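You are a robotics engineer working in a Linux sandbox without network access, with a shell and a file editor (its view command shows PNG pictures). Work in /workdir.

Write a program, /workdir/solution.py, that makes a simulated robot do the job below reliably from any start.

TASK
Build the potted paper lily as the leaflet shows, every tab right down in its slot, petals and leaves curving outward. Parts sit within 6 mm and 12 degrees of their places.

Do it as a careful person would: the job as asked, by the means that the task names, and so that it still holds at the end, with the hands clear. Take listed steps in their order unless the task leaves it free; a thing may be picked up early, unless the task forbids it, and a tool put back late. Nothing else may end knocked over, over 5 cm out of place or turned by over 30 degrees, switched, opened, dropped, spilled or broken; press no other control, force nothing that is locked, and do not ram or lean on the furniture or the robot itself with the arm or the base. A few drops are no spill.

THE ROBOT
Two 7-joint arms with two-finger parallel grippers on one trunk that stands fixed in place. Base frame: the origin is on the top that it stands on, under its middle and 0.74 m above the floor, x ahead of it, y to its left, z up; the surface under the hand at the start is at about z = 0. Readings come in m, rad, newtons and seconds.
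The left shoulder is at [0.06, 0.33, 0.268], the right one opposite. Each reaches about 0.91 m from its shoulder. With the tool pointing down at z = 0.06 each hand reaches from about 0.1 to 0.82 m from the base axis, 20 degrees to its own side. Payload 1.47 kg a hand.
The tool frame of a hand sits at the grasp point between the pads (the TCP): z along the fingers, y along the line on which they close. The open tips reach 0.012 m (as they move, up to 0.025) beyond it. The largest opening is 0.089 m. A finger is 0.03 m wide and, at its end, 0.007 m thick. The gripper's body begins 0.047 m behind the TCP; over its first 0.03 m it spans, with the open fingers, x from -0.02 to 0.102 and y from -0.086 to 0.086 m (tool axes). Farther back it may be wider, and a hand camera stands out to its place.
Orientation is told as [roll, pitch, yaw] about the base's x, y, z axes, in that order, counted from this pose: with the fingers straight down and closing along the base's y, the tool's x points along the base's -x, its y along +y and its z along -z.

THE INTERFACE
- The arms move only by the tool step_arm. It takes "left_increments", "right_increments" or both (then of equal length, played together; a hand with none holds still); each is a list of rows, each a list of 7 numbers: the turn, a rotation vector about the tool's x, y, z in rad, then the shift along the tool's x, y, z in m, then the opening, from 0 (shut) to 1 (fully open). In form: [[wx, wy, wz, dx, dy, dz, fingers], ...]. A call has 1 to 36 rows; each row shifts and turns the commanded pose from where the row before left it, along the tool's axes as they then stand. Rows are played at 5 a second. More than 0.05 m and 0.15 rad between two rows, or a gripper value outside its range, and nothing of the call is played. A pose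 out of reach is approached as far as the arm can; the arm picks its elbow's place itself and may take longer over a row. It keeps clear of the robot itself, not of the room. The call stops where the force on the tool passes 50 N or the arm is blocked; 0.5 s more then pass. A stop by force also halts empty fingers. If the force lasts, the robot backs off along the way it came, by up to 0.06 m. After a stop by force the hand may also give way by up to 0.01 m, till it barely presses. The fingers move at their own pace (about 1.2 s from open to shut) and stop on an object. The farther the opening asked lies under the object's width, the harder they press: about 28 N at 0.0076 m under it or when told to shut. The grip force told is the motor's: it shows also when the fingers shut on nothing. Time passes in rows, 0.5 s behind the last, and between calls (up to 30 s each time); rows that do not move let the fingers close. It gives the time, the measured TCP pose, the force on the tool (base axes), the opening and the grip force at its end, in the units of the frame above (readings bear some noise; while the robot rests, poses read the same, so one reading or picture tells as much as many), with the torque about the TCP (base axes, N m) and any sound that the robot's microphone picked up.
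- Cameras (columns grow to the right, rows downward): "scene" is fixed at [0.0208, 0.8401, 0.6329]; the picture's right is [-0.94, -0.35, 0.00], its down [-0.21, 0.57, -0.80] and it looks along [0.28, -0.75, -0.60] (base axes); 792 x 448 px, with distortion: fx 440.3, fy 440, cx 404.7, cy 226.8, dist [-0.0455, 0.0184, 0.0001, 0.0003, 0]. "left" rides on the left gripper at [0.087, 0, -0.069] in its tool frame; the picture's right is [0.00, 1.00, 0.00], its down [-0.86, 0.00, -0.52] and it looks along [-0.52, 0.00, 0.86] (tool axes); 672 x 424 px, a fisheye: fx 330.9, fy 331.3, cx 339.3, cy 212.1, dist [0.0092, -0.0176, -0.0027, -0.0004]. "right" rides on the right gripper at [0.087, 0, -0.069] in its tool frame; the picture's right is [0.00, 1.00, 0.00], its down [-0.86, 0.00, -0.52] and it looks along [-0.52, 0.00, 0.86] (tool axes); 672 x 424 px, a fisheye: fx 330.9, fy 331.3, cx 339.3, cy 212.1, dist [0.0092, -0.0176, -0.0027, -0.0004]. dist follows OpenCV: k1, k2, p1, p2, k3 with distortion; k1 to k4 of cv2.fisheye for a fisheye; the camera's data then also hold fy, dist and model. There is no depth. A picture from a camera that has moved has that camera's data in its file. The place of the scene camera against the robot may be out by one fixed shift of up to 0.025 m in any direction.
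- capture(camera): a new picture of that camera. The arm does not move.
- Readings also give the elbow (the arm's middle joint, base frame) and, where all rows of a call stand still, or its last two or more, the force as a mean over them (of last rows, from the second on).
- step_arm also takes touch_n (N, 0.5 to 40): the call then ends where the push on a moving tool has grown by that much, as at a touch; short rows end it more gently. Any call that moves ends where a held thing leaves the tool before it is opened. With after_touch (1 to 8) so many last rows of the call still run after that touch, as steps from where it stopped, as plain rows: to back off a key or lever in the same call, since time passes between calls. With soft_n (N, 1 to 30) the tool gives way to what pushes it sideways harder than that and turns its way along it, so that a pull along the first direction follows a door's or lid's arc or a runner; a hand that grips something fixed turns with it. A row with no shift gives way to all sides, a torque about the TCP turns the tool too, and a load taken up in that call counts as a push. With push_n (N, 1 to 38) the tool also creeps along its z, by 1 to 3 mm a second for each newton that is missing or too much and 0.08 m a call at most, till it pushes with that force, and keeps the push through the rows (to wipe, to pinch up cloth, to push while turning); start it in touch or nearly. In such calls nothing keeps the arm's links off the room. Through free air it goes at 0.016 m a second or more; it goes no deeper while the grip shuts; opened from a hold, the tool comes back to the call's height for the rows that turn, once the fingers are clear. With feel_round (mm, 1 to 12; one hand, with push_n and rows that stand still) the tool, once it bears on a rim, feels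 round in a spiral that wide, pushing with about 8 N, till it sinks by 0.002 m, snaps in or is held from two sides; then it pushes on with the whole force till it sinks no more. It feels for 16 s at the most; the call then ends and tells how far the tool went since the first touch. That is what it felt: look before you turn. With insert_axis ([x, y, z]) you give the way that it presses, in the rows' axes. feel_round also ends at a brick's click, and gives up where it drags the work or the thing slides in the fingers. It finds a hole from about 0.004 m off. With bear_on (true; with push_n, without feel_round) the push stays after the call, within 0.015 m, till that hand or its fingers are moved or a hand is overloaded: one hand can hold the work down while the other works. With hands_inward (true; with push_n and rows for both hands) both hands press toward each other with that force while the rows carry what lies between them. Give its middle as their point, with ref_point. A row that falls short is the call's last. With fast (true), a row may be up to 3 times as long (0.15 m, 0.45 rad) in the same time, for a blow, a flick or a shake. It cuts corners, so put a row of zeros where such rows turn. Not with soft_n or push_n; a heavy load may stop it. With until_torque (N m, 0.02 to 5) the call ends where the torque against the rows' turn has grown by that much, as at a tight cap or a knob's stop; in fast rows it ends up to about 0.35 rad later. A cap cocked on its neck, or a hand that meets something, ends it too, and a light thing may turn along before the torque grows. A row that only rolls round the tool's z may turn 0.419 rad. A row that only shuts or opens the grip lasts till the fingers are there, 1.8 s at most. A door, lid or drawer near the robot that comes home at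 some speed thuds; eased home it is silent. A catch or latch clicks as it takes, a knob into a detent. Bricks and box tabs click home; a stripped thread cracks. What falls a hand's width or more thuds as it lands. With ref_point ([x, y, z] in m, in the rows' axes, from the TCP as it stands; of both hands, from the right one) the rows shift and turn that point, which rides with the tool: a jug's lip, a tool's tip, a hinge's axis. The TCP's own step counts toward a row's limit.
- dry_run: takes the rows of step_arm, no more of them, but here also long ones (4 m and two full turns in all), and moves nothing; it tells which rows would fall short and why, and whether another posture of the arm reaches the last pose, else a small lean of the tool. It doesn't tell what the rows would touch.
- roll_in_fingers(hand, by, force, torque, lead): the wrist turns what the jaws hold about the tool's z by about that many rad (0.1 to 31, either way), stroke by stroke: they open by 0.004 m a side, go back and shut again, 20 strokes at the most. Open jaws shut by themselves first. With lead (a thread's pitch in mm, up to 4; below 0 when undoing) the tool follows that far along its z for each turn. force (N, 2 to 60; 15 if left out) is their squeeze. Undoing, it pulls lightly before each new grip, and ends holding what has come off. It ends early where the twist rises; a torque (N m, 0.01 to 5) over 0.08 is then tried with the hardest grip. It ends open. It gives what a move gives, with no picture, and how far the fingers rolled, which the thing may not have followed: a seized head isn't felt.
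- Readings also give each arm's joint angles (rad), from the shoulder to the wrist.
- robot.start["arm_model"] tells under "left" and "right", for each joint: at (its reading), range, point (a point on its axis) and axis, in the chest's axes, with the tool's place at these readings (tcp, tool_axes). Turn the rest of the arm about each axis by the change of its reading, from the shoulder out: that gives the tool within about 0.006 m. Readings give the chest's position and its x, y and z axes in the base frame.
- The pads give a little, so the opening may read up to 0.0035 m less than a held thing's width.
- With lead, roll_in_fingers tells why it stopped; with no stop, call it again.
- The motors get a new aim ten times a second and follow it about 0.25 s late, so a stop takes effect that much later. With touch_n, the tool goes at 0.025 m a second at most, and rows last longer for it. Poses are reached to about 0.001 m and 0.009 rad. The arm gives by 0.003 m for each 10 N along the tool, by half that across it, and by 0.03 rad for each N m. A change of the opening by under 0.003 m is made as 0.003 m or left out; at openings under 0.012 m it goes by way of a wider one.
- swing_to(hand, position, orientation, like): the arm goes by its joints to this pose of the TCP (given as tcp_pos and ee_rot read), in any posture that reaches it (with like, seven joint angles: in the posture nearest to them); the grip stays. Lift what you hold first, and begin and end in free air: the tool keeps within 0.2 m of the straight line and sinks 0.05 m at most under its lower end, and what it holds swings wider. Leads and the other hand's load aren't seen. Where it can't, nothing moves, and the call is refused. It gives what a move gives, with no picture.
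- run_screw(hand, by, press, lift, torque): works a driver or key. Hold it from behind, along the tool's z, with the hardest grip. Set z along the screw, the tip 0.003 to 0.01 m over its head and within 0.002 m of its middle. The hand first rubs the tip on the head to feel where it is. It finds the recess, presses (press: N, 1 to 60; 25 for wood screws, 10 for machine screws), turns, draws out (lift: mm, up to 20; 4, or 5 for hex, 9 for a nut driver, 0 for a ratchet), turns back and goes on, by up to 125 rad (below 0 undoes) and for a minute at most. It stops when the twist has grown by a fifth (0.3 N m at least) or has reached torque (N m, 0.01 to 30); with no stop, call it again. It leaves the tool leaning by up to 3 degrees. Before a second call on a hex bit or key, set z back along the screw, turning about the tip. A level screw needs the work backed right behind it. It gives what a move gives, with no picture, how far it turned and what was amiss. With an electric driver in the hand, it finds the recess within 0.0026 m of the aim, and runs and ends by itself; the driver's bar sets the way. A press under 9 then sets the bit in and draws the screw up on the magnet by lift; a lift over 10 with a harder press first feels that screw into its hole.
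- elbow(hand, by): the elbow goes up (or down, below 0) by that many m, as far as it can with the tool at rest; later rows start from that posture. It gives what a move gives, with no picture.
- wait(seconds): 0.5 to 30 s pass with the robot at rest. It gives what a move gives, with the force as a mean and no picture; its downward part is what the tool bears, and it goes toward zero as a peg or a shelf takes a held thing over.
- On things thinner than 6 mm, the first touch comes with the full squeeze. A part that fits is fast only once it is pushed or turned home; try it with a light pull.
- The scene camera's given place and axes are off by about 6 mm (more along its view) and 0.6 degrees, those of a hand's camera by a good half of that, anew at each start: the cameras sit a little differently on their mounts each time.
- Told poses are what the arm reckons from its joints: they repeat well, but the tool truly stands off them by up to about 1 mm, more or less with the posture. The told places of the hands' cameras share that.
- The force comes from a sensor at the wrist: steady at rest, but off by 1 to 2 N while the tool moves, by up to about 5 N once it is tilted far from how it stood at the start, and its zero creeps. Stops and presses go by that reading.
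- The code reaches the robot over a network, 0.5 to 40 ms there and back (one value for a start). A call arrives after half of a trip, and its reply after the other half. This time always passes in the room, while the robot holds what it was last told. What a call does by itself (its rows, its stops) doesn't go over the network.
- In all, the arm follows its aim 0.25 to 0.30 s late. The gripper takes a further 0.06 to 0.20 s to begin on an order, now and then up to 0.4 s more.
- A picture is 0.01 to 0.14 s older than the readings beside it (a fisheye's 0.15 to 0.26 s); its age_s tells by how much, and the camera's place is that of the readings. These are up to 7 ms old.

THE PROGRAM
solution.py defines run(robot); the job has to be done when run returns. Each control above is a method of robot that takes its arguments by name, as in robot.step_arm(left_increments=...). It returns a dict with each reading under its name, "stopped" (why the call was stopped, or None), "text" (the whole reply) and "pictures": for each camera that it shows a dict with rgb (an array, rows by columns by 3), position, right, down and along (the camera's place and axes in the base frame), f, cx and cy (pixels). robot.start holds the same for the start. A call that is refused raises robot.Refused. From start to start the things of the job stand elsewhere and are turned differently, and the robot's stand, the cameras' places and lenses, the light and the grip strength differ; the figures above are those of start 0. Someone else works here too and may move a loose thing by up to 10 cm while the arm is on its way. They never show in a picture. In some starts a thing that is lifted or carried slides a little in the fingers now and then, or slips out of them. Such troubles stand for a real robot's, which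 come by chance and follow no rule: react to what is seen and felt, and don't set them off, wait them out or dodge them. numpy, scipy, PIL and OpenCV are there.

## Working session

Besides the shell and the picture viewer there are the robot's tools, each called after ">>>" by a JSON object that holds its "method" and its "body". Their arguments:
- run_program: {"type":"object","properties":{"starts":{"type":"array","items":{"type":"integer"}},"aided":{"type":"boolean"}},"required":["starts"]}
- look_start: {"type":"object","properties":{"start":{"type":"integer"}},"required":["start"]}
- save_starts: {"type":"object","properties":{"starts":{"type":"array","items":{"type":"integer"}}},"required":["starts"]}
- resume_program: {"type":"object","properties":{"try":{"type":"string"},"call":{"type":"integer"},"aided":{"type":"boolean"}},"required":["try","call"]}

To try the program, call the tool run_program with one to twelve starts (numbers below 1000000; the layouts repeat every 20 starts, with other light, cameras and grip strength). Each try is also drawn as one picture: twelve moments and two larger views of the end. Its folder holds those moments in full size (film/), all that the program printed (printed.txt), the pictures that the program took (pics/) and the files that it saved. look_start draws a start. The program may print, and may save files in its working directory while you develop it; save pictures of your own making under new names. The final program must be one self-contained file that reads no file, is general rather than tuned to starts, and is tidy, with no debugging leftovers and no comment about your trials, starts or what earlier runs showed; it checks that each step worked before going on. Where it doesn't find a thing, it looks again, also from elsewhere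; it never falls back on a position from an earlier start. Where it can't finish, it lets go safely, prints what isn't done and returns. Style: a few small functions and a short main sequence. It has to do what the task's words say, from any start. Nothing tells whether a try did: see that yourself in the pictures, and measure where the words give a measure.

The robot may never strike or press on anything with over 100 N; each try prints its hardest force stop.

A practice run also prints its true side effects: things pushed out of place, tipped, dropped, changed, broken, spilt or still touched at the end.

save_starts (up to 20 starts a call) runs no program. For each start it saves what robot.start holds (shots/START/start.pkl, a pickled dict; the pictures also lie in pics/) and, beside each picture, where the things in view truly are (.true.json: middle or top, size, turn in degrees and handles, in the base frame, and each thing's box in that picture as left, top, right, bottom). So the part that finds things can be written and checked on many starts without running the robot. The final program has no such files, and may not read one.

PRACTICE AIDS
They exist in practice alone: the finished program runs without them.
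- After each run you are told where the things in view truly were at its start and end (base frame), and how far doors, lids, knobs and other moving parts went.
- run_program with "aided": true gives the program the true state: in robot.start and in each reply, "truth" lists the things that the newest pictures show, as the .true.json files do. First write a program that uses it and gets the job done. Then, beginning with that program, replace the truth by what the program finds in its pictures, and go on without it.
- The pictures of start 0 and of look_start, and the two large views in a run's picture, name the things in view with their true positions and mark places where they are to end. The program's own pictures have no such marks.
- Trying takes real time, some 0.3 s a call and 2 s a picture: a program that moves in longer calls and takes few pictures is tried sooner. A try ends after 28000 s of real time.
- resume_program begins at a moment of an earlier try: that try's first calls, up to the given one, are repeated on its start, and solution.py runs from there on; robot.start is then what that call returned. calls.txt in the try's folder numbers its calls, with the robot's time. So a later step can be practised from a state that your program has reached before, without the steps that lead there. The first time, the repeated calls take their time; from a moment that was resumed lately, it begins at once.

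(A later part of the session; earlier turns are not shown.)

```bash
cd /workdir; cat src/60_task.py
```

```text
# ---------------------------------------------------------------- taking parts

BACK = shift(z=-0.035)


def plan_grip(arm, part, grips, beside=None, whim=0.0):
    """The best way for an arm to close in on a part with one of these grips and to lift it, or None."""
    if not grips:
        return None
    tools = part.frame @ np.array([grip.frame for grip in grips])
    lines = np.stack([tools @ shift(z=-0.055), tools @ shift(z=-0.025), tools, shift(z=0.025) @ tools], 1)
    costs = np.array([grip.cost for grip in grips]) + rng.uniform(0, whim, len(grips))
    return arm.plan(lines, [hand_spheres(grip.wide) for grip in grips], costs, part, beside)


def holds(arm):
    return arm.load is not None and arm.width > arm.opening + 0.8 * MM


def close_in(arm, part, grips, beside=None, whim=0.0):
    """Brings the open hand before a part, and plans the grip anew for as long as its picture differs much."""
    for _ in range(3):
        plan = plan_grip(arm, part, grips, beside, whim)
        if plan is None:
            raise Setback(f"the {arm.hand} hand cannot get at the {part.kind.name}")
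        arm.jaws(grips[plan.index].wide)
        arm.go(plan)
        refit(arm.room, part, arm.stereo())
        near = [grip for grip in grips if np.less(gap(part.frame @ grip.frame, plan.line[2]), (0.015, 16)).all()]
        plan = plan_grip(arm, part, near, beside)
        if plan and np.abs(plan.posture - arm.posture).max() < 0.5:
            return near[plan.index]
    raise Setback(f"the {part.kind.name} is not seen clearly enough")


def grasp(arm, part, grips, beside=None, whim=0.0):
    grip = close_in(arm, part, grips, beside, whim)
    tool, arm.opening = part.frame @ grip.frame, grip.wide
    arm.slide(tool @ shift(z=-0.045))
    arm.slide(tool @ shift(z=-0.03))
    try:
        arm.slide(tool, 2.5 * MM, touch_n=5)
    except Setback:
        arm.slide(arm.aim @ shift(z=-1.5 * MM))
    arrived, arm.grip = gap(arm.tool, tool)[0] < 4.5 * MM, grip
    if arrived:
        arm.jaws(grip.asked)
    if not (arrived and max(grip.asked + 0.8 * MM, grip.held - 6 * MM) < arm.width < grip.held + 4 * MM):
        release(arm)
        raise Setback(f"the {arm.hand} hand missed the {part.kind.name}")
    arm.load, arm.hold = part, inv(arm.tool) @ part.frame


def pick(arm, part, grips, whim):
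    grasp(take_turn(arm), part, grips, whim=whim)
    arm.slide(shift(z=0.018) @ arm.aim, 2 * MM)
    arm.slide(shift(z=0.012) @ arm.aim)
    if not holds(arm):
        raise Setback(f"the {part.kind.name} slipped from the {arm.hand} hand")


def release(arm):
    """Opens the hand and draws it back."""
    arm.load = None
    arm.jaws(arm.grip.wide)
    arm.slide(arm.aim @ BACK, 6 * MM)


def plan_meeting(giver, taker):
    """Where in the air one hand should hold its part so that the other can take it with a final grip."""
    part, room = giver.load, giver.room
    axes = twist(np.c_[np.zeros((1500, 3)), Rotation.random(1500, random_state=rng).as_rotvec()])
    frames = twist(np.c_[rng.uniform((0.15, -0.3, 0.12), (0.45, 0.3, 0.3), (1500, 3)), np.zeros((1500, 3))]) @ axes
    tools = {giver: frames @ inv(giver.hold), taker: frames @ part.kind.final[0].frame}
    costs = sum(1 - tool[:, :3, 2] @ unit([0.25, -0.7 * arm.side, -0.7]) for arm, tool in tools.items())
    costs += 3 * frames[:, 2, 3] + 10 * np.maximum(0, 0.17 - np.linalg.norm(frames[:, :2, 3] - room.pot[:2, 3], axis=1))
    found = []
    for k in np.argsort(costs)[:60]:
        offer = giver.plan([[tools[giver][k], tools[giver][k] @ BACK]], ignore=part, margin=0.02)
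        if offer:
            beside = giver.body(offer.posture, hand_spheres(giver.grip.wide))
            taking = plan_grip(taker, Part(part.kind, frames[k]), part.kind.final, beside)
            found += [(costs[k] + offer.cost + taking.cost, offer)] if taking else []
        if len(found) == 4:
            break
    return min(found, key=lambda pair: pair[0])[1] if found else None


def hand_over(giver, taker):
    part = giver.load
    giver.go(plan_meeting(giver, taker))
    if not holds(giver):
        raise Setback(f"the {part.kind.name} slipped from the {giver.hand} hand")
    grasp(taker, part, part.kind.final, giver.body(giver.posture, hand_spheres(giver.grip.wide)))
    release(giver)
    if not holds(taker):
        raise Setback(f"the {part.kind.name} slipped from the {taker.hand} hand")
    giver.park()


def lay_down(arm):
    """Lays the held part on a free spot, if it can be on one that both arms reach."""
    part, room, hand = arm.load, arm.room, arm.hand_shape()
    count = 600
    spins = np.c_[np.zeros((count, 3)), rng.normal(0, 0.45, (count, 2)), np.zeros(count)]
    yaws = np.c_[np.zeros((count, 5)), rng.uniform(-np.pi, np.pi, count)]
    frames = twist(yaws) @ twist(spins) @ DOWN @ arm.hold
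    spots = np.c_[rng.uniform((0.13, -0.4), (0.45, 0.4), (count, 2)), np.full(count, 0.05)]
    frames[:, :3, 3] = spots - frames[:, :3, :3] @ part.kind.shape.middle
    tools = frames @ inv(arm.hold)
    spheres = carried(tools, hand)
    tools[:, 2, 3] += 0.013 - (spheres[..., 2] - spheres[..., 3]).min(1)
    heights = carried(tools @ arm.hold, part.kind.shape.middle[None])[:, 0, 2]
    footprints = carried(frames, part.kind.shape.dots[::4]) * (1, 1, 0) + (0, 0, 0.06)
    crowding = np.maximum(0, 0.05 - room.distance(footprints, part).min(1)) + np.abs(spots[:, 1]) / 10
    crowding += np.maximum(0, 0.19 - cdist(spots[:, :2], [room.pot[:2, 3], (0, 0)])).sum(1) / 2
    lines = np.stack([tools @ shift(z=-0.05), tools @ shift(z=-0.025), tools], 1)
    plan = arm.plan(lines, hand, 60 * heights + 100 * crowding, part)
    arm.go(plan)
    with contextlib.suppress(Setback):
        arm.slide(plan.line[-1], 3 * MM, touch_n=4)
    release(arm)


# ---------------------------------------------------------------- setting parts

def plan_seat(arm, seat, hold, width):
    """The best way for an arm to bring a part that it holds like this into a seat, or None."""
    stages = [stage @ inv(hold) for stage in (seat.kind.hover, shift(z=0.025), shift(z=TAB), np.eye(4))]
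    stages.insert(3, stages[3] @ BACK)
    lines = [arm.room.pot @ seat.frame @ turn("z", angle) @ stages for angle in seat.kind.turns]
    return arm.plan(lines, hand_spheres(width), ignore=arm.load)


def take_aim(arm, seat):
    """Hovers by the seat and gives the tool's pose at which the part would sit in it.

    Where one picture shows both the part and the hole, the camera's own errors cancel.
    """
    part, room = arm.load, arm.room
    for _ in range(3):
        plan = plan_seat(arm, seat, arm.hold, arm.grip.wide)
        if plan is None:
            raise Setback(f"the {arm.hand} hand cannot set the {seat.name} as it holds it")
        place = plan.line[-1] @ arm.hold
        if gap(arm.tool, plan.line[0])[0] < 0.06 and np.abs(plan.posture - arm.posture).max() < 0.4:
            arm.slide(plan.line[0])
        else:
            arm.go(plan)
        view, before = arm.snap(), arm.hold
        refit(room, part, [view])
        arm.hold = inv(arm.tool) @ part.frame
        if np.less(gap(before, arm.hold), (6 * MM, 6)).all():
            break
    hole = spot_hole(view, place, seat.kind is STAMEN, 4 * MM)
    return (place if hole is None else pose(hole, place[:3, :3])) @ inv(arm.hold)


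def lower(arm, seated):
    """Feels the part down its hole, giving way sideways where it rubs; tells if it went right down."""
    arm.slide(shift(z=TAB + 3 * MM) @ seated, 4 * MM, still=3)
    zero, place, rubs = arm.read("mean force"), np.array([0, 0, TAB + 1.5 * MM]), 0
    while rubs < 7:
        arm.slide(shift(*place) @ seated, still=3)
        force = arm.read("mean force") - zero
        if place[2] < -8 * MM:
            raise Setback(f"the {arm.load.kind.name} meets nothing")
        if place[2] < 3 * MM:
            if force[2] > 2.6:
                return True
            place += np.r_[np.clip(0.15 * force[:2], -0.3, 0.3), -1] * MM
        elif force[2] > arm.load.kind.rub:
            rubs += 1
            place += np.r_[np.clip(0.45 * force[:2], -0.45, 0.45), -0.3 * (force[2] < 2 * arm.load.kind.rub)] * MM
        else:
            place += np.r_[0.2 * force[:2] * (np.abs(force[:2]) > 0.5), -0.8 if place[2] > 9.5 * MM else -1.5] * MM
    return False


def insert(arm, seat):
    part = arm.load
    for radius, angle in [(0, 0), (0, 0), *((0.9, a) for a in (0, 180, 90, 270)), *((1.8, a) for a in range(0, 360, 60))]:
        seated = shift(*(turn("z", angle) @ shift(radius * MM))[:3, 3]) @ take_aim(arm, seat)
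        arm.slide(shift(z=0.025) @ seated)
        try:
            if lower(arm, seated):
                break
        except Setback:
            arm.slide(shift(z=0.033) @ arm.aim, 3 * MM)
            raise
        arm.slide(shift(z=0.025 + seated[2, 3] - arm.aim[2, 3]) @ arm.aim, 3 * MM)
    else:
        raise Setback(f"the {seat.name} does not go in")
    release(arm)
    check_seat(arm, part, seat)


def sits(room, part, seat):
    """Tells by its pose whether a part is right down in a seat."""
    local = inv(room.pot @ seat.frame) @ part.frame
    angle = min(gap(turn("z", angle), local)[1] for angle in seat.kind.turns)
    return np.linalg.norm(local[:3, 3]) < 6 * MM and local[2, 3] < 4 * MM and angle < 11


def check_seat(arm, part, seat):
    """Marks a part as seated once pictures from two or more sides show that it is."""
    views, place = [arm.snap()], arm.room.pot @ seat.frame
    for sides in ((-90, -60, 60, 90), (-100, -80, -45, -20), (20, 45, 80, 100)):
        with contextlib.suppress(Setback):
            views.append(look(arm, [place[:3, 3] + (0, 0, 0.03)], np.add(heading(place), sides), (40, 50, 65), 0.19))
            refit(arm.room, part, views, COLLAR)
            if sits(arm.room, part, seat):
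                part.seat = seat
                return
    raise Setback(f"the {seat.name} does not sit right")


# ---------------------------------------------------------------- the job

def cost_of(plan):
    return 1000 if plan is None else plan.cost


def fetchings(arms, part):
    """For each arm, the cheapest way to get the part into its hand: its cost, the arm that picks, and the grips."""
    kind, ways = part.kind, {arm: [] for arm in arms}
    for grips in (kind.final, kind.passing, kind.others):
        for picker in arms:
            cost = cost_of(plan_grip(picker, part, grips)) + 5 * part.snags.count((picker, grips))
            ways[picker].append((cost + (0 if grips is kind.final else 12), picker, grips))
            ways[picker.other].append((cost + (4 if grips is kind.passing else 12), picker, grips))
        if all(min(way[0] for way in ways[arm]) < 12 for arm in arms):
            break
    return {arm: min(ways[arm], key=lambda way: way[0]) for arm in arms}


def choose(arms, room, seat):
    """The part and the arm for a seat, chosen so that the later seats can be served too, and how to fetch the part."""
    parts = [part for part in room.parts if part.kind is seat.kind and not part.seat]
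    if not parts:
        raise Setback(f"no {seat.kind.name} is to be seen")
    seats = [later for later in SEATS[SEATS.index(seat):] if later.kind is seat.kind][:len(parts)]
    grip, ways = seat.kind.final[0], [fetchings(arms, part) for part in parts]
    setting = np.array([[cost_of(plan_seat(arm, later, inv(grip.frame), grip.wide)) for arm in arms] for later in seats])
    known = room.parts
    room.parts = known + [Part(later.kind, room.pot @ later.frame) for later in seats[:-1]]
    hindered = [fetchings(arms, part) for part in parts] if len(seats) > 1 else ways
    room.parts = known
    now, last = (np.array([[way[arm][0] for arm in arms] for way in each]) for each in (ways, hindered))
    costs = setting[:, None] + now + np.linspace(0, 1, len(seats))[:, None, None] ** 0.5 * np.clip(last - now, 0, 30)
    index = linear_sum_assignment(costs.min(2))[1][0]
    arm = arms[costs[0, index].argmin()]
    return parts[index], arm, *ways[index][arm][1:]


def persist(tries, step, *arguments):
    """Takes a step anew after each setback, and gives what it gives."""
    for _ in range(tries - 1):
        try:
            return step(*arguments)
        except Setback as setback:
            print(f"Trying again: {setback}")
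    return step(*arguments)


def free_hands(arms):
    """Lays down what the hands hold and takes them out of the way."""
    for arm in sorted(arms, key=holds):
        if holds(arm):
            persist(4, lay_down, arm)
        elif arm.load:
            arm.load.lost, arm.load = True, None
        with contextlib.suppress(Setback):
            persist(2, arm.park)


def fill(arms, room, seat, attempts):
    """One attempt to fill a seat; later ones begin by looking at everything anew."""
    attempt = next(attempts)
    if attempt:
        free_hands(arms)
        survey(arms, room)
    part, setter, picker, grips = choose(arms, room, seat)
    part.snags.append((picker, grips))
    pick(picker, part, grips, 0.4 * attempt)
    if picker is not setter and grips is part.kind.passing:
        hand_over(picker, setter)
    elif picker is not setter or grips is not part.kind.final:
        raise Setback(f"the {part.kind.name} has to be laid where it can be taken better")
    insert(setter, seat)


def inspect(arms, room):
    """Looks at the flower from all round and frees the seats that have lost their part; petals hide the stamen."""
    views, head = [], room.pot[:3, 3] + (0, 0, HEAD_HEIGHT)
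    for arm in arms:
        for azimuth in (45, 135):
            with contextlib.suppress(Setback):
                views.append(look(take_turn(arm), [head], arm.side * np.add(azimuth, (-20, 0, 20)), (40, 50, 60), 0.26))
    for part in (part for part in room.parts if part.seat and part.kind is not STAMEN and len(views) > 1):
        with contextlib.suppress(Setback):
            refit(room, part, views, COLLAR)
        if part.lost or not sits(room, part, part.seat):
            part.seat = None


def empty_seats(room):
    return [seat for seat in SEATS if all(part.seat is not seat for part in room.parts)]


def run(robot):
    room, readings = Room(), dict(robot.start)
    arms = left, right = [Arm(robot, readings, room, hand) for hand in HANDS]
    left.other, right.other = right, left
    try:
        survey(arms, room, persist(3, get_bearings, arms, room))
        for first in (0, 1):
            for seat in empty_seats(room):
                persist(10, fill, arms, room, seat, itertools.count(first))
            inspect(arms, room)
            if not empty_seats(room):
                break
    except Setback as setback:
        print(f"Giving up: {setback}")
    with contextlib.suppress(Setback):
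        free_hands(arms)
    missing = ", ".join(seat.name for seat in empty_seats(room))
    print(f"Not done: {missing}" if missing else "The lily is built.")
```

```bash
cd /workdir; cat src/20_vision.py; cat dev/debug.py; cat dev/build.sh dev/brief.sh dev/all.sh; ls runs | tail -20
```

```text
# ---------------------------------------------------------------- pictures

def colour_maps(image):
    """How surely each pixel shows a petal, green paper, the stamen, wood or the board's mat."""
    total = image.sum(2) + 4
    r, g, b = image.transpose(2, 0, 1) / total
    tests = [(ramp(r - b, 0.2, 0.4), ramp(r - g, 0.08, 0.18)),
             (ramp(g - b, 0.25, 0.4), ramp(g - r, 0.08, 0.16)),
             (ramp(g - b, 0.1, 0.17), ramp(g - r, -0.04, 0), ramp(r - b, 0.04, 0.12), ramp(g - r, 0.17, 0.11)),
             (ramp(r - g, 0, 0.025), ramp(r - b, 0.05, 0.1), ramp(r - b, 0.45, 0.35), ramp(g, 0.4, 0.38)),
             (ramp(g - r, 0.05, 0.11), ramp(g - b, 0.33, 0.25), ramp(g - b, 0.02, 0.05))]
    return np.array([np.min(test, 0) * ramp(total, 15, 35) for test in tests])


def sample(image, pixels):
    pixels = pixels.astype(np.float32)
    return cv2.remap(image, pixels[..., 0], pixels[..., 1], cv2.INTER_LINEAR, borderMode=cv2.BORDER_REPLICATE)


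class View:
    """A fisheye picture with its camera, its colour maps and the pixels hidden by things already known."""

    def __init__(self, picture, mount):
        axes = Rotation.from_matrix(np.array([picture["right"], picture["down"], picture["along"]]).T)
        self.told = pose(picture["position"], axes.as_matrix())
        self.frame = self.told @ mount
        self.focal = np.array([picture["f"], picture["fy"]])
        self.centre = np.array([picture["cx"], picture["cy"]])
        self.lens = np.r_[picture["dist"][::-1], 1]
        self.image = cv2.GaussianBlur(picture["rgb"].astype(np.float32), (0, 0), 0.6)
        self.size = np.array(self.image.shape[1::-1])
        self.maps = colour_maps(self.image)
        self.hidden = np.zeros(self.image.shape[:2], bool)

    @property
    def eye(self):
        return self.frame[:3, 3]

    def project(self, points):
        local = (points - self.eye) @ self.frame[:3, :3]
        aside = np.hypot(local[..., 0], local[..., 1]) + 1e-12
        angle = np.arctan2(aside, local[..., 2])
        bent = np.minimum(angle, 1.3)
        return local[..., :2] * (angle * np.polyval(self.lens, bent ** 2) / aside)[..., None] * self.focal + self.centre

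    def rays(self, pixels):
        flat = (pixels - self.centre) / self.focal
        angle = radius = np.linalg.norm(flat, axis=-1, keepdims=True) + 1e-12
        for _ in range(5):
            angle = radius / np.polyval(self.lens, np.minimum(angle, 1.3) ** 2)
        return np.concatenate([flat * np.sin(angle) / radius, np.cos(angle)], -1) @ self.frame[:3, :3].T

    def at_height(self, pixels, z):
        rays = self.rays(pixels)
        return self.eye + rays * ((z - self.eye[2]) / np.minimum(rays[..., 2:], -0.01))

    def within(self, pixels, border=3):
        return ((pixels > border) & (pixels < self.size - 1 - border)).all(-1)

    def shows(self, point):
        pixel = self.project(point)
        return self.within(pixel, 15) and not self.hidden[int(pixel[1]), int(pixel[0])]

    def silhouette(self, shape, frame, scale=1):
        pixels = self.project(apply(frame, shape.vertices))
        mask = np.zeros(self.size[::-1] * scale, np.uint8)
        corners = pixels[shape.faces]
        a, b = corners[:, 1] - corners[:, 0], corners[:, 2] - corners[:, 0]
        facing = shape.faces[a[:, 0] * b[:, 1] - a[:, 1] * b[:, 0] > 1e-9]
        triangles = np.round(((pixels[facing] + 0.5) * scale - 0.5) * 16).astype(np.int32)
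        for triangle, colour in zip(triangles, shape.colours[facing[:, 0]].tolist()):
            cv2.fillConvexPoly(mask, triangle, 1 + colour, 8, 4)
        return mask, pixels, facing

    def outline(self, shape, frame, buried=-1.0):
        """Points on a shape's outline (in its own frame), their pixels, outward normals and colours."""
        mask, pixels, facing = self.silhouette(shape, frame, 3)
        edges = np.vstack([facing[:, [0, 1]], facing[:, [1, 2]], facing[:, [2, 0]]])
        edges = edges[~np.isin(edges @ (len(pixels), 1), edges @ (1, len(pixels)))]
        lengths = np.linalg.norm(pixels[edges[:, 1]] - pixels[edges[:, 0]], axis=1)
        marks = np.arange(1, lengths.sum(), max(2.5, lengths.sum() / 700))
        which = np.searchsorted(np.cumsum(lengths), marks)
        share = ((np.cumsum(lengths)[which] - marks) / lengths[which])[:, None]
        a, b = edges[which].T
        points = shape.vertices[a] * share + shape.vertices[b] * (1 - share)
        spots, normals = self.project(apply(frame, points)), unit(pixels[b] - pixels[a])[:, ::-1] * (1, -1)
        free = self.within(spots, 5) & (points[:, 2] > buried)
        for out in (0.8, 2):
            column, row = np.clip(np.round((spots + normals * out) * 3 + 1), 0, self.size * 3 - 1).astype(int).T
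            free &= (mask[row, column] == 0) | (mask[row, column] > 1) & (shape.colours[a] == ORANGE)
        return points[free], spots[free], normals[free], shape.colours[a[free]]

    def edges(self, spots, normals, colours, reach):
        """How far out along each normal that colour ends, and whether such an edge was found."""
        steps = np.arange(-reach - 3, reach + 3.1, 0.5)
        track = spots[:, None] + normals[:, None] * steps[:, None]
        inside = np.choose(colours[:, None], [sample(layer, track) for layer in self.maps[:3]])
        shades = sample(self.image, track)
        contrast = np.linalg.norm(shades[:, 8:-4] - shades[:, 4:-8], axis=2)
        light = shades.sum(2) + 1
        beyond = inside[:, 12:] * ramp(np.maximum(light[:, 10:-2], light[:, 12:]) / light[:, 2:-10], 0.55, 0.85)
        drop = np.maximum(inside[:, 1:-11], inside[:, 4:-8]) - beyond
        peaks = (contrast[:, 1:-1] >= np.maximum(contrast[:, :-2], contrast[:, 2:])) & (drop[:, 1:-1] > 0.4)
        merit = peaks * contrast[:, 1:-1] * np.exp(-(steps[7:-7] / reach) ** 2)
        rows, best = np.arange(len(spots)), merit.argmax(1)
        before, at, after = (contrast[rows, best + k] for k in range(3))
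        return steps[7 + best] + 0.25 * (before - after) / np.minimum(before - 2 * at + after, -1e-6), merit.any(1)

    def hide(self, mask):
        self.hidden |= mask > 0

    def hide_spheres(self, spheres):
        mask = np.zeros(self.hidden.shape, np.uint8)
        radii = self.focal[0] * spheres[:, 3] / np.linalg.norm(spheres[:, :3] - self.eye, axis=1)
        for pixel, radius in zip(self.project(spheres[:, :3]), radii):
            cv2.circle(mask, np.round(pixel).astype(int), int(1.15 * radius + 2), 1, -1)
        self.hide(mask & (self.maps[:3].max(0) < 0.3))

    def hide_shape(self, shape, frame):
        self.hide(cv2.dilate(self.silhouette(shape, frame)[0], np.ones((5, 5), np.uint8)))


def refine(shape, frame, views, buried=-1.0):
    """The pose near this one in which a shape's outline fits the pictures, and the share that fits in each.

    Up to the height that is buried, the shape is left out.
    """
    pivot, moved = shift(*shape.middle), np.zeros(6)
    stiffness = np.diag(np.repeat([200.0, 10.0], 3) ** 2)
    for reach in (11, 8, 7, 6, 4, 3, 2, 2):
        rows, shares = [np.zeros((0, 8))], np.zeros(len(views))
        for index, view in enumerate(views):
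            points, spots, normals, colours = view.outline(shape, frame, buried)
            if len(points) < 15:
                continue
            miss, found = view.edges(spots, normals, colours, reach + 0.5)
            shown = found | (sample(view.hidden.astype(np.float32), spots[None])[0] == 0) & (points[:, 2] > 0)
            shares[index] = (found & (np.abs(miss) < 1.3)).sum() / max(shown.sum(), 0.55 * len(points), 20)
            nudged = [view.project(apply(frame @ pivot @ nudge @ inv(pivot), points)) for nudge in twist(np.eye(6) * 1e-5)]
            slopes = ((np.array(nudged) - spots) * normals).sum(2).T / 1e-5
            rows.append(np.c_[slopes, miss, np.where(points[:, 2] < 8 * MM, 3, 1)][found])
        rows, step = np.vstack(rows), np.zeros(6)
        slopes, misses, weights = rows[:, :6], rows[:, 6], rows[:, 7]
        for _ in range(4):
            weighted = slopes.T * weights / (1 + ((misses - slopes @ step) / (0.3 * reach)) ** 2)
            step = np.linalg.solve(weighted @ slopes + stiffness, weighted @ misses - stiffness @ moved)
        frame, moved = frame @ pivot @ twist(step) @ inv(pivot), moved + step
    return frame, shares


def cover(shape, frames, views, layers):
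    """For each pose, how much more of the shape falls on its own colours than beside them."""
    total = np.zeros(len(frames))
    dots = (shape.dots - shape.middle) @ frames[:, :3, :3].swapaxes(1, 2) + frames[:, None, :3, 3]
    for view, layer in zip(views, layers):
        toward = np.einsum("nab,na->nb", frames[:, :3, :3], unit(view.eye - frames[:, :3, 3]))
        column, row = np.clip(view.project(dots) + 0.5, 0, view.size - 1).astype(int).transpose(2, 0, 1)
        total += (np.maximum(toward @ shape.normals.T, 0.05) * layer[shape.dot_colours, row, column]).sum(1)
    return total


def evidence(view, spread):
    """Maps that are positive on each colour, negative beside it and zero where nothing is seen."""
    layers = [cv2.GaussianBlur(cv2.dilate(layer * ~view.hidden, np.ones((spread, spread))), (0, 0), spread / 2)
              for layer in view.maps[:3]]
    return (np.array(layers) - 0.45) * np.pad(~view.hidden[1:-1, 1:-1], 1)


def recognise(shape, views, place, like=None, buried=-1.0):
    """Seeks the pose of a shape near a place, in any attitude or in one like the given; gives what refine gives."""
    spins = Rotation.random(2500, random_state=rng).as_rotvec() if like is None else rng.normal(0, 0.25, (2500, 3))
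    frames = shift(*place) @ twist(np.c_[rng.normal(0, 4 * MM, (2500, 3)), spins])
    frames = frames[:, None] if like is None else frames[:, None] @ pose(axes=like[:3, :3])
    for keep, size, spread in zip((60, 50, 40, 30, 20, 12, 8), (1, 0.8, 0.6, 0.45, 0.3, 0.2, 0.12), (7, 5, 5, 3, 3, 3, 1)):
        scores = cover(shape, frames.reshape(-1, 4, 4), views, [evidence(view, spread) for view in views])
        scores = scores.reshape(frames.shape[:2])
        best = np.argsort(-scores.max(1))[:keep]
        leaders = frames[best, scores.argmax(1)[best]]
        noise = rng.normal(0, size, (900 // keep, 6)) * np.repeat([6 * MM, 0.2], 3)
        frames = leaders[:, None] @ twist(np.vstack([np.zeros(6), noise]))
    distinct = [a for count, a in enumerate(leaders) if all(gap(a, b)[1] > 25 for b in leaders[:count])]
    fits = [refine(shape, frame @ shift(*-shape.middle), views, buried) for frame in distinct[:4]]
    return max(fits, key=lambda fit: fit[1].sum())


def clusters(views, colour, points):
    """Places, the likeliest first, at which all the views that see them show this colour."""
    votes = []
    for view in views:
        pixels = view.project(points)
        column, row = np.clip(pixels + 0.5, 0, view.size - 1).astype(int).T
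        layer = cv2.dilate(view.maps[colour] * ~view.hidden, np.ones((5, 5)))
        votes.append(np.where(view.within(pixels) & ~view.hidden[row, column], np.sign(layer[row, column] - 0.6), 0))
    ayes, noes = (np.array(votes) > 0).sum(0), (np.array(votes) < 0).sum(0)
    points = points[ayes >= 2 + 2 * noes]
    while len(points) > 5:
        tree = cKDTree(points)
        densest = points[tree.query_ball_point(points, 0.025, return_length=True).argmax()]
        near = np.linalg.norm(points - densest, axis=1) < 0.045
        if near.sum() < 6:
            break
        yield points[near].mean(0)
        points = points[~near]


def plan_view(view, frame, half, pitch):
    """The picture as it lies on the xy plane of a frame: its green channel, and how surely that is green paper."""
    x, y = np.meshgrid(*(np.arange(-round(h / pitch), round(h / pitch) + 1) * pitch for h in half))
    pixels = view.project(apply(frame, np.stack([x, y, 0 * x], -1)))
    return sample(view.image[..., 1], pixels), sample(view.maps[GREEN], pixels) * view.within(pixels)


def pattern(holes, half, pitch):
    """How these holes look from above: light, with the holes dark."""
    x, y = np.meshgrid(*(np.arange(-round(h / pitch), round(h / pitch) + 1) * pitch for h in half))
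    points, light = np.stack([x, y, 0 * x], -1), np.ones(x.shape)
    for frame, is_round in holes:
        local = np.abs(apply(inv(frame), points)[..., :2])
        outside = np.linalg.norm(local, axis=-1) - 3.1 * MM if is_round else (local - (2.1 * MM, 5.1 * MM)).max(-1)
        light = np.minimum(light, ramp(outside, -0.7 * MM, 0.7 * MM))
    return light.astype(np.float32)


def spot_hole(view, frame, is_round, reach):
    """Where the hole expected at this pose truly is, or None if it is not seen there."""
    pitch, half = 0.1 * MM, np.array([4.6, 4.6] if is_round else [3.6, 6.6]) * MM
    if not view.within(view.project(frame[:3, 3]), 12):
        return None
    shades = plan_view(view, frame, half + reach, pitch)[0]
    match = cv2.matchTemplate(shades, pattern([(np.eye(4), is_round)], half, pitch), cv2.TM_CCOEFF_NORMED)
    _, score, _, best = cv2.minMaxLoc(match)
    offset = (np.array(best) - (np.array(match.shape[::-1]) - 1) / 2) * pitch
    return apply(frame, np.r_[offset, 0]) if score > 0.8 and np.abs(offset).max() < reach - pitch else None


def spot_head(view, centre, half):
    """The pose of the pot as its head shows it, but for sixths of a turn; None if the head is not seen."""
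    pitch, found = 0.8 * MM, []
    shades, green = plan_view(view, shift(*centre, HEAD_HEIGHT), half, pitch)
    green = cv2.blur(green, (41, 41))[25:-25, 25:-25]
    for angle in range(0, 60, 5):
        holes = [(turn("z", angle) @ seat.frame, seat.kind is STAMEN) for seat in SEATS[1:]]
        match = cv2.matchTemplate(shades, pattern(holes, (0.02, 0.02), pitch), cv2.TM_CCOEFF_NORMED) * (green > 0.6)
        _, score, _, best = cv2.minMaxLoc(match)
        offset = (np.array(best) - (np.array(match.shape[::-1]) - 1) / 2) * pitch
        found.append((score, shift(*(centre + offset)) @ turn("z", angle)))
    score, frame = max(found, key=lambda pair: pair[0])
    return frame if score > 0.55 else None
# ---- dev only: records every call so that a run can be replayed offline
import pickle, time, traceback, sys
np.set_printoptions(precision=3, suppress=True, linewidth=200)
LOG = open('log.txt', 'w'); CASES = open('refits.pkl', 'wb')
def log(*a):
    print(*a, file=LOG); LOG.flush()
class Recorder:
    def __init__(s, robot):
        s.robot, s.start, s.Refused, s.file, s.n, s.truth = robot, robot.start, robot.Refused, open('rec.pkl', 'wb'), 0, []
        s.save(robot.start)
    def save(s, x):
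        if isinstance(x, dict) and x.get('pictures'):
            x = dict(x); x['pictures'] = {k: dict(p, rgb=cv2.imencode('.png', p['rgb'])[1]) for k, p in x['pictures'].items()}
        pickle.dump(x, s.file); s.file.flush()
    def __getattr__(s, name):
        def f(**kw):
            s.n += 1
            try: r = getattr(s.robot, name)(**kw)
            except s.Refused as e:
                s.save((name, kw)); s.save(str(e)); log(s.n, name, 'REFUSED', kw.get('hand'), np.round(kw.get('like', 0), 2)); raise
            s.save((name, kw)); s.save(r); s.truth = r.get('truth', s.truth)
            h = kw.get('hand') or ('left' if 'left_increments' in kw else 'right' if 'right_increments' in kw else None)
            if h and h + '_tcp_pos' in r:
                q = np.array(r[h + '_joint angles'])
                log(s.n, r['clock'], name[:5], h[0], np.array(r[h + '_tcp_pos']) * 1000, 'q', q.round(2), 'F', r.get(h + '_mean force', r[h + '_wrist_force']), 'w', r[h + '_width'], r[h + '_grasp_force'],
                    ('dq %.3f' % np.abs(q - kw['like']).max()) if 'like' in kw else '', r['stopped'] or '', r.get('sound') or '')
            elif name == 'capture': log(s.n, 'capture', kw['camera'])
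            return r
        return f
def _tile(view, shape, frame, size=300):
    p = view.outline(shape, frame)[1]
    if len(p) < 2: return np.zeros((size, size, 3), np.uint8)
    m = (p.min(0) + p.max(0)) / 2; z = size / ((p.max(0) - p.min(0)).max() + 40); A = np.array([[z, 0, size / 2 - z * m[0]], [0, z, size / 2 - z * m[1]]])
    im = cv2.warpAffine((255 * (view.image[:, :, ::-1] / 255.) ** .7).astype(np.uint8), A, (size, size), flags=cv2.INTER_CUBIC)
    for u in p[::2] * z + A[:, 2]: cv2.circle(im, tuple(np.round(u).astype(int)), 1, (255, 255, 0), -1)
    return im
REC = [None]; TILES = []
_refit, _run, _best_fit, _spot_hole, _vi, _sits, _choose, _survey, _lower, _grasp, _lay = refit, run, best_fit, spot_hole, View.__init__, sits, choose, survey, lower, grasp, lay_down
LAST = []
def _view_init(s, p, m):
    _vi(s, p, m); s.raw = (dict({k: v for k, v in p.items() if k != 'rgb'}, png=cv2.imencode('.png', p['rgb'])[1]), m)
View.__init__ = _view_init
def best_fit(trials, least):
    def wrap(t):
        def g():
            r = t(); LAST.append(r[1].round(2)); return r
        return g
    return _best_fit([wrap(t) for t in trials], least)
def refit(room, part, views, *a):
    before = part.frame; LAST.clear(); ok = 'FAIL'; who = sys._getframe(1).f_code.co_name
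    try:
        _refit(room, part, views, *a); ok = ''
    finally:
        pickle.dump(dict(kind=part.kind.name, prior=before, views=[(*v.raw, np.packbits(v.hidden)) for v in views], truth=REC[0].truth, n=REC[0].n, pot=room.pot, who=who), CASES); CASES.flush()
        d = untwist(inv(before) @ part.frame)
        log('   refit', len(TILES), who, part.kind.name, *LAST, 'truth', truth_error(part), 'moved', (d[:3] * 1000).round(1), np.degrees(d[3:]).round(1), ok)
        for v in views:
            t = _tile(v, part.kind.shape, part.frame, 200); cv2.putText(t, f'{len(TILES)} c{REC[0].n} {ok}', (4, 16), 0, .5, (255, 255, 255), 2); TILES.append(t)
        T = TILES + [0 * t] * (-len(TILES) % 9)
        cv2.imwrite('tiles.png', np.vstack([np.hstack(T[i:i + 9]) for i in range(0, len(T), 9)]))
def truth_error(part):
    v = part.kind.shape.vertices; c = apply(part.frame, (v.min(0) + v.max(0)) / 2 if part.kind is not STAMEN else (0, 0, .0355))
    T = [t for t in REC[0].truth if part.kind.name in t['name']]
    if not T: return None
    t = min(T, key=lambda t: np.linalg.norm(t['centre'] - c))
    return np.r_[(c - t['centre']) * 1000, np.degrees(np.arccos(part.frame[2, 2])) - t['tilt']].round(1)
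def spot_hole(view, frame, is_round, reach):
    r = _spot_hole(view, frame, is_round, reach)
    if reach > 2.6 * MM: log('   hole', None if r is None else apply(inv(frame), r)[:2] * 1000)
    return r
def sits(room, part, seat):
    d = untwist(inv(room.pot @ seat.frame) @ part.frame); r = _sits(room, part, seat)
    log('   seat', seat.name, (d[:3] * 1000).round(1), np.degrees(d[3:]).round(1), r); return r
def choose(arms, room, seat):
    r = part, setter, picker, grips = _choose(arms, room, seat)
    log('chosen', seat.name, part.middle, 'set', setter.hand, 'pick', picker.hand, 'final' if grips is part.kind.final else 'passing' if grips is part.kind.passing else 'others'); return r
def survey(arms, room, *a):
    _survey(arms, room, *a); log('surveyed', len(room.parts), *(p.kind.name[:2] + str((p.middle * 1000).round().astype(int)) for p in room.parts if not p.seat))
def lower(arm, seated):
    r = _lower(arm, seated); log('   lowered', r, ((arm.tool[:3, 3] - seated[:3, 3]) * 1000).round(1)); return r
def grasp(arm, part, *a, **k):
    _grasp(arm, part, *a, **k); log('   grasped', arm.hand, part.kind.name, 'at', (apply(arm.grip.frame, (0, 0, .022)) * 1000).round(), 'w', arm.width)
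_cal, _fb = calibrate, follow_board
def calibrate(arm, views, pot):
    r = _cal(arm, views, pot); t = [t['centre'] for t in REC[0].truth if 'pot' in t['name']]
    log('calibrated', arm.hand, (untwist(arm.mount)[:3] * 1000).round(1), 'pot err', t and ((r[:2, 3] - t[0][:2]) * 1000).round(1), len(views)); return r
def follow_board(room, views):
    b = room.board; log('   board', np.round(gap(fit_board(views, b), b), 4)); _fb(room, views)
    if room.board is not b: log('!! SETBACK board moved')
def lay_down(arm):
    p = arm.load; _lay(arm); log('   laid', p.kind.name, p.middle)
_init = Setback.__init__
def _logged(s, *a):
    _init(s, *a)
    if 'was refused' not in a[0]: log('!! SETBACK', *a)
Setback.__init__ = _logged
def run(robot):
    REC[0] = Recorder(robot); t = time.time()
    _run(REC[0]); print('real', round(time.time() - t), 'calls', REC[0].n)
#!/bin/bash
# build.sh            -> clean solution.py
# build.sh a.py b.py  -> solution.py with dev files appended
cd /workdir
python3 - "$@" <<'P'
import sys,glob
parts=[open(f).read().strip('\n') for f in sorted(glob.glob('src/*.py'))+sys.argv[1:]]
open('solution.py','w').write('\n\n\n'.join(parts)+'\n')
P
python3 -m py_compile solution.py && wc -l solution.py
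#!/bin/bash
grep "SETBACK\|chosen\|surveyed\|laid\|FAIL\|lowered False\|seat .*False\|hole None\|stopped" /workdir/runs/$1/log.txt | grep -v "^[0-9]* [0-9.]* s.*touch" | cut -c1-${2:-170}
#!/bin/bash
# dev/all.sh [starts]: the fake robot on two CPUs
cd /workdir; export OMP_NUM_THREADS=1
rm -f /tmp/fake_*.txt
for k in ${@:-$(seq 0 19)}; do echo $k; done | xargs -P2 -I{} sh -c 'timeout 400 python3 dev/fake.py {} > /tmp/fake_{}.txt 2>&1'
for k in ${@:-$(seq 0 19)}; do grep -v "is built" /tmp/fake_$k.txt | cut -c1-200 | head -14 | tr '\n' '|'; echo; done
017_start1
017_start18
017_start2
017_start4
018_start113
018_start134
018_start155
018_start176
018_start24
018_start47
018_start68
018_start89
019_start203
019_start226
019_start250
019_start272
019_start297
019_start319
019_start47
019_start89
```

```bash
cd /workdir; cat dev/fake.py; cat dev/t37.py; cat dev/lib.py dev/cases.py
```

```text
"""Kinematic stand-in for the robot with perfect sight: checks that every layout can be planned."""
import warnings; warnings.simplefilter('ignore')
import sys,glob,pickle,time,traceback; sys.path.insert(0,'/workdir/dev')
for f in sorted(glob.glob('/workdir/src/*.py')): exec(compile(open(f).read(),f,'exec'))
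np.set_printoptions(precision=2,suppress=True,linewidth=170)
VERB='-v' in sys.argv
def log(*a):
    if VERB and 'lower' not in a[0]: print(*a)
K={k.name:k for k in (PETAL,SPRAY,STAMEN)}
class Fake:
    class Refused(Exception): pass
    def __init__(s,start): s.start=start; s.swings=0; s.low=1; s.travel=0
    def reply(s,a,q,T,w):
        return {a.hand+'_joint angles':q,a.hand+'_tcp_pos':T[:3,3],a.hand+'_ee_rot':Rotation.from_matrix((T@inv(DOWN))[:3,:3]).as_euler('xyz'),a.hand+'_width':w,a.hand+'_mean force':np.zeros(3),'stopped':None}
    def swing_to(s,hand,position,orientation,like):
        a=s.arms[hand]; s.swings+=1; s.travel+=np.linalg.norm((like-a.posture)*REACH)
        if VERB: print('  swing',hand,np.array(position),np.array(like))
        return s.reply(a,np.array(like),pose(position,Rotation.from_euler('xyz',orientation).as_matrix())@DOWN,a.width)
    def step_arm(s,**kw):
        hand='left' if 'left_increments' in kw else 'right'; a=s.arms[hand]; q=a.posture; T=a.tool
        for row in kw[hand+'_increments']:
            assert np.linalg.norm(row[:3])<.15 and np.linalg.norm(row[3:6])<.05 and 0<=row[6]<=1,row
            T=T@twist(np.r_[row[3:6],row[:3]])
        assert len(kw[hand+'_increments'])<=36
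        q,ok=a.chain.solve(T[None],q[None],0,10); q=q[0]
        if not ok[0] or (np.minimum(q-a.chain.low,a.chain.high-q)<.05).any(): print('   slide trouble',q)
        w=row[6]*.089
        if w<1e-4 or abs(w-.017)<1e-4: w=a.width if a.load else s.held
        elif abs(w-.03)<1e-4: w=.034
        elif abs(w-.063)<1e-4: w=.07
        return s.reply(a,q,T,w)
def refit(room,part,views,*a):
    F.kind=part.kind
    if a: return
    part.frame=part.frame@twist(rng.normal(0,1,6)*np.repeat([.5*MM,.015],3))
def close_in(*a,_f=close_in):
    g=_f(*a); F.held=g.held; return g
def lay_down(arm,_f=lay_down):
    p=arm.load; _f(arm)
    if p.kind is not SPRAY:
        up=unit([-.17,.96*np.sign(p.frame[2,1]),.22]) if p.kind is PETAL else unit(np.r_[p.frame[2,:2],.1]); m=p.middle; was=p.frame[2,:3]
        R=Rotation.align_vectors([[0,0,1]],[p.frame[:3,:3]@up])[0].as_matrix()@p.frame[:3,:3]; loc=apply(inv(board),m); on=abs(loc[0]-.045)<.15 and abs(loc[1])<.37
        p.frame=pose([m[0],m[1],(.0135 if p.kind is PETAL else .011)+.008*on],R)@shift(*-p.kind.shape.middle); print('   laid',m,was)
def spot_hole(v,f,*a): return f[:3,3]
def lower(arm,seated): arm.slide(seated); return True
def survey(arms,room,views=()):
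    if not room.parts: room.parts=[Part(K[n],f) for n,f in parts]
    room.floor=0
def get_bearings(arms,room):
    F.arms={a.hand:a for a in arms}; room.pot,room.board=pot,board; room.site=board; room.floor=0
    for a in arms: r=a.rest=find_rest(a); F_.update(a=a); a.readings.update(F.reply(a,r,a.chain.tool_pose(r)[0],.089)); a.aim=a.tool
F_={}
_route=Arm.route
def route(s,goal,detour):
    try: return _route(s,goal,detour)
    except Setback:
        hand,beside=s.hand_shape(),s.other.body(s.other.posture); Q=np.linspace(s.posture,goal,12)
        print('   no route',s.hand,s.posture,goal,(s.clearance(Q,hand,beside,s.load)[[0,-1]]*1000).ravel(), s.tool[:3,3],s.chain.tool_pose(goal)[0,:3,3]); raise
Arm.route=route
def free_hands(arms,_f=free_hands):
    F.fails=getattr(F,'fails',0)+1
    if F.fails>4 and '-k' not in sys.argv: raise KeyboardInterrupt
    _f(arms)

Arm.snap=lambda s:None
_ch=choose
def choose(a,r,s):
    x=_ch(a,r,s); log('chosen',s.name,x[0].middle,x[1].hand,x[2].hand); return x
for k in [int(x) for x in sys.argv[1:] if x[0]!='-'] or range(20):
    d=glob.glob(f'/workdir/runs/01[01]_start{k}')[0]; pot,board,parts,rests,mounts=pickle.load(open(d+'/room.pkl','rb'))
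    if k==3: parts.append(('stamen bunch',shift(.457,.19,.02)@turn('z',101)@turn('y',84)@shift(*-STAMEN.shape.middle)))
    F=Fake(pickle.load(open(d+'/rec.pkl','rb'))); t=time.time(); print('== start',k); 
    try: run(F)
    except KeyboardInterrupt: print('   ABORT')
    print('   swings',F.swings,'travel %.1f'%F.travel,'time %.0f'%(time.time()-t),flush=True)
import warnings; warnings.simplefilter('ignore')
from lib import *
class Rb: pass
for k in range(20):
    d=glob.glob(f'/workdir/runs/01[01]_start{k}')[0]; pot,board,parts,rests,mounts=pickle.load(open(d+'/room.pkl','rb'))
    rb=Rb(); rb.start=pickle.load(open(d+'/rec.pkl','rb')); rd=dict(rb.start); room=Room(); room.pot,room.board,room.site=pot,board,board
    arms=l,rr=[Arm(rb,rd,room,h) for h in HANDS]; l.other,rr.other=rr,l
    for a in arms: a.rest=find_rest(a); rd[a.hand+'_joint angles']=a.rest
    head=pot[:3,3]+(0,0,HEAD_HEIGHT); out=[]
    for a in arms:
        for az,dist in ((0, 0.15), (90, 0.2), (180, 0.15), (270, 0.2)):
            p=a.plan([sight(head,z,e,dist,r) for z in np.add(az,(-25,0,25)) for e in (55,65) for r in (0,20,-20)],margin=.015)
            out.append('  -  ' if p is None else '%4.0f/%.0f'%(heading(p.line[0]),p.cost))
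    print(k,pot[:2,3],*out)
import sys,glob,pickle,os,json,time; sys.path.insert(0,'/workdir/dev')
for f in sorted(glob.glob('/workdir/src/*.py')): exec(compile(open(f).read(),f,'exec'))
np.set_printoptions(precision=3,suppress=True,linewidth=170)
def sheet(T,cols,out):
    T=list(T)
    while len(T)%cols: T.append(0*T[0])
    cv2.imwrite(out,np.vstack([np.hstack(T[i:i+cols]) for i in range(0,len(T),cols)]))
def tile(view,shape,frame,size=320,gam=.7,marks=()):
    p=view.outline(shape,frame)[1]
    if len(p)<2: return np.zeros((size,size,3),np.uint8)
    q=np.vstack([p]+[np.atleast_2d(m) for m in marks])
    m=(q.min(0)+q.max(0))/2; z=size/((q.max(0)-q.min(0)).max()+20); A=np.array([[z,0,size/2-z*m[0]],[0,z,size/2-z*m[1]]])
    im=cv2.warpAffine((255*(view.image[:,:,::-1]/255.)**gam).astype(np.uint8),A,(size,size),flags=cv2.INTER_CUBIC)
    for u in p*z+A[:,2]: cv2.circle(im,tuple(np.round(u).astype(int)),1,(255,255,0),-1)
    for m in marks:
        for u in np.atleast_2d(m)*z+A[:,2]: cv2.circle(im,tuple(np.round(u).astype(int)),1,(255,0,255),-1)
    return im
CAL0=np.load('/workdir/dev/cal0.npy')
def old(f):
    d=pickle.load(open('/workdir/runs/'+f+'.pkl','rb')); h,p=list(d['pictures'].items())[0]
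    v=View(p,twist(CAL0[:6] if h=='left' else CAL0[6:12])); v.d=d; return v
def fit_model(make,x,sig,items,poses,reaches,hold=None,free_shift=2.5):
    x0=x.copy(); P0=np.array(poses); dp=np.zeros((len(poses),6)); sh=np.zeros((len(items),2)); bias=np.zeros(1)
    for reach in reaches:
        S=make(x); obs=[]; tree=None
        for n,(v,k) in enumerate(items):
            pts,spots,nrm,col=v.outline(S,P0[k]@twist(dp[k])); d,ok=v.edges(spots+sh[n],nrm,col,reach+.5)
            dist,idx=cKDTree(S.vertices).query(pts,2); w=dist[:,::-1]/dist.sum(1,keepdims=True); rest=pts-(S.vertices[idx]*w[...,None]).sum(1)
            obs.append((idx[ok],w[ok],rest[ok],nrm[ok],(spots+sh[n]+nrm*d[:,None])[ok]))
        def res(y):
            V=make(y[:len(x)],True); D=y[len(x):len(x)+dp.size].reshape(-1,6); H=y[len(x)+dp.size:-1].reshape(-1,2); out=[]
            for n,((v,k),(idx,w,rest,nrm,q)) in enumerate(zip(items,obs)):
                out.append(((v.project(apply(P0[k]@twist(D[k]),(V[idx]*w[...,None]).sum(1)+rest))+H[n]-q)*nrm).sum(1)+0*y[-1])
            return np.concatenate(out+[y[-1:]*100,np.tile((y[:len(x)]-x0)/sig*.3,3),np.tile(H.ravel()/free_shift*1,8),np.tile((D*(hold if hold is not None else 1e-3)).ravel(),30)])
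        s=least_squares(res,np.r_[x,dp.ravel(),sh.ravel(),bias],x_scale='jac',loss="soft_l1",f_scale=max(.5,reach/4),max_nfev=12)
        x=s.x[:len(x)]; dp=s.x[len(x):len(x)+dp.size].reshape(-1,6); sh=s.x[len(x)+dp.size:-1].reshape(-1,2); bias=s.x[-1:]
    n=sum(len(o[0]) for o in obs); print('points',n,'median',np.median(np.abs(s.fun[:n])),'bias',bias,'shifts',sh.ravel().round(1))
    return x,[P0[k]@twist(dp[k]) for k in range(len(P0))],sh
def maker(f):
    def make(x,quick=False): return np.vstack([m[0] for m in f(x)]) if quick else Shape(f(x))
    return make
from lib import *
K={k.name:k for k in (PETAL,SPRAY,STAMEN)}
def cases(pattern='../runs/*/refits.pkl'):
    for fn in sorted(glob.glob(pattern)):
        f=open(fn,'rb')
        while True:
            try: c=pickle.load(f)
            except EOFError: break
            V=[]
            for p,m,h in c['views']:
                v=View(dict(p,rgb=cv2.imdecode(p['png'],1)),m); v.hidden=np.unpackbits(h)[:v.hidden.size].reshape(v.hidden.shape)>0; V.append(v)
            c['views']=V; c['kind']=K[c['kind']]; c['id']=fn.split('/')[-2].replace('_start','s')+'#%d'%c['n']
            yield c
def err(c,frame):
    k=c['kind']; v=k.shape.vertices; p=apply(frame,(v.min(0)+v.max(0))/2 if k is not STAMEN else (0,0,.0355))
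    T=[t for t in c['truth'] if k.name in t['name']]
    if not T: return np.full(4,np.nan)
    t=min(T,key=lambda t:np.linalg.norm(t['centre']-p))
    return np.r_[(p-t['centre'])*1000,np.degrees(np.arccos(frame[2,2]))-t['tilt']]
def tile2(view,shape,frame,size=450,gam=.6):
    pts,p,n,col=view.outline(shape,frame); miss,found=view.edges(p,n,col,2.5)
    hid=sample(view.hidden.astype(np.float32),p[None])[0]>0
    m=(p.min(0)+p.max(0))/2; z=size/((p.max(0)-p.min(0)).max()+24); A=np.array([[z,0,size/2-z*m[0]],[0,z,size/2-z*m[1]]])
    im=cv2.warpAffine((255*(view.image[:,:,::-1]/255.)**gam).astype(np.uint8),A,(size,size),flags=cv2.INTER_CUBIC)
    for u,a,b,h,q in zip(p*z+A[:,2],miss,found,hid,pts): cv2.circle(im,tuple(np.round(u).astype(int)),1,(0,255,0) if b and abs(a)<1.3 else (0,255,255) if b else (255,255,255) if h or q[2]<0 else (255,0,255),-1)
    return im
```

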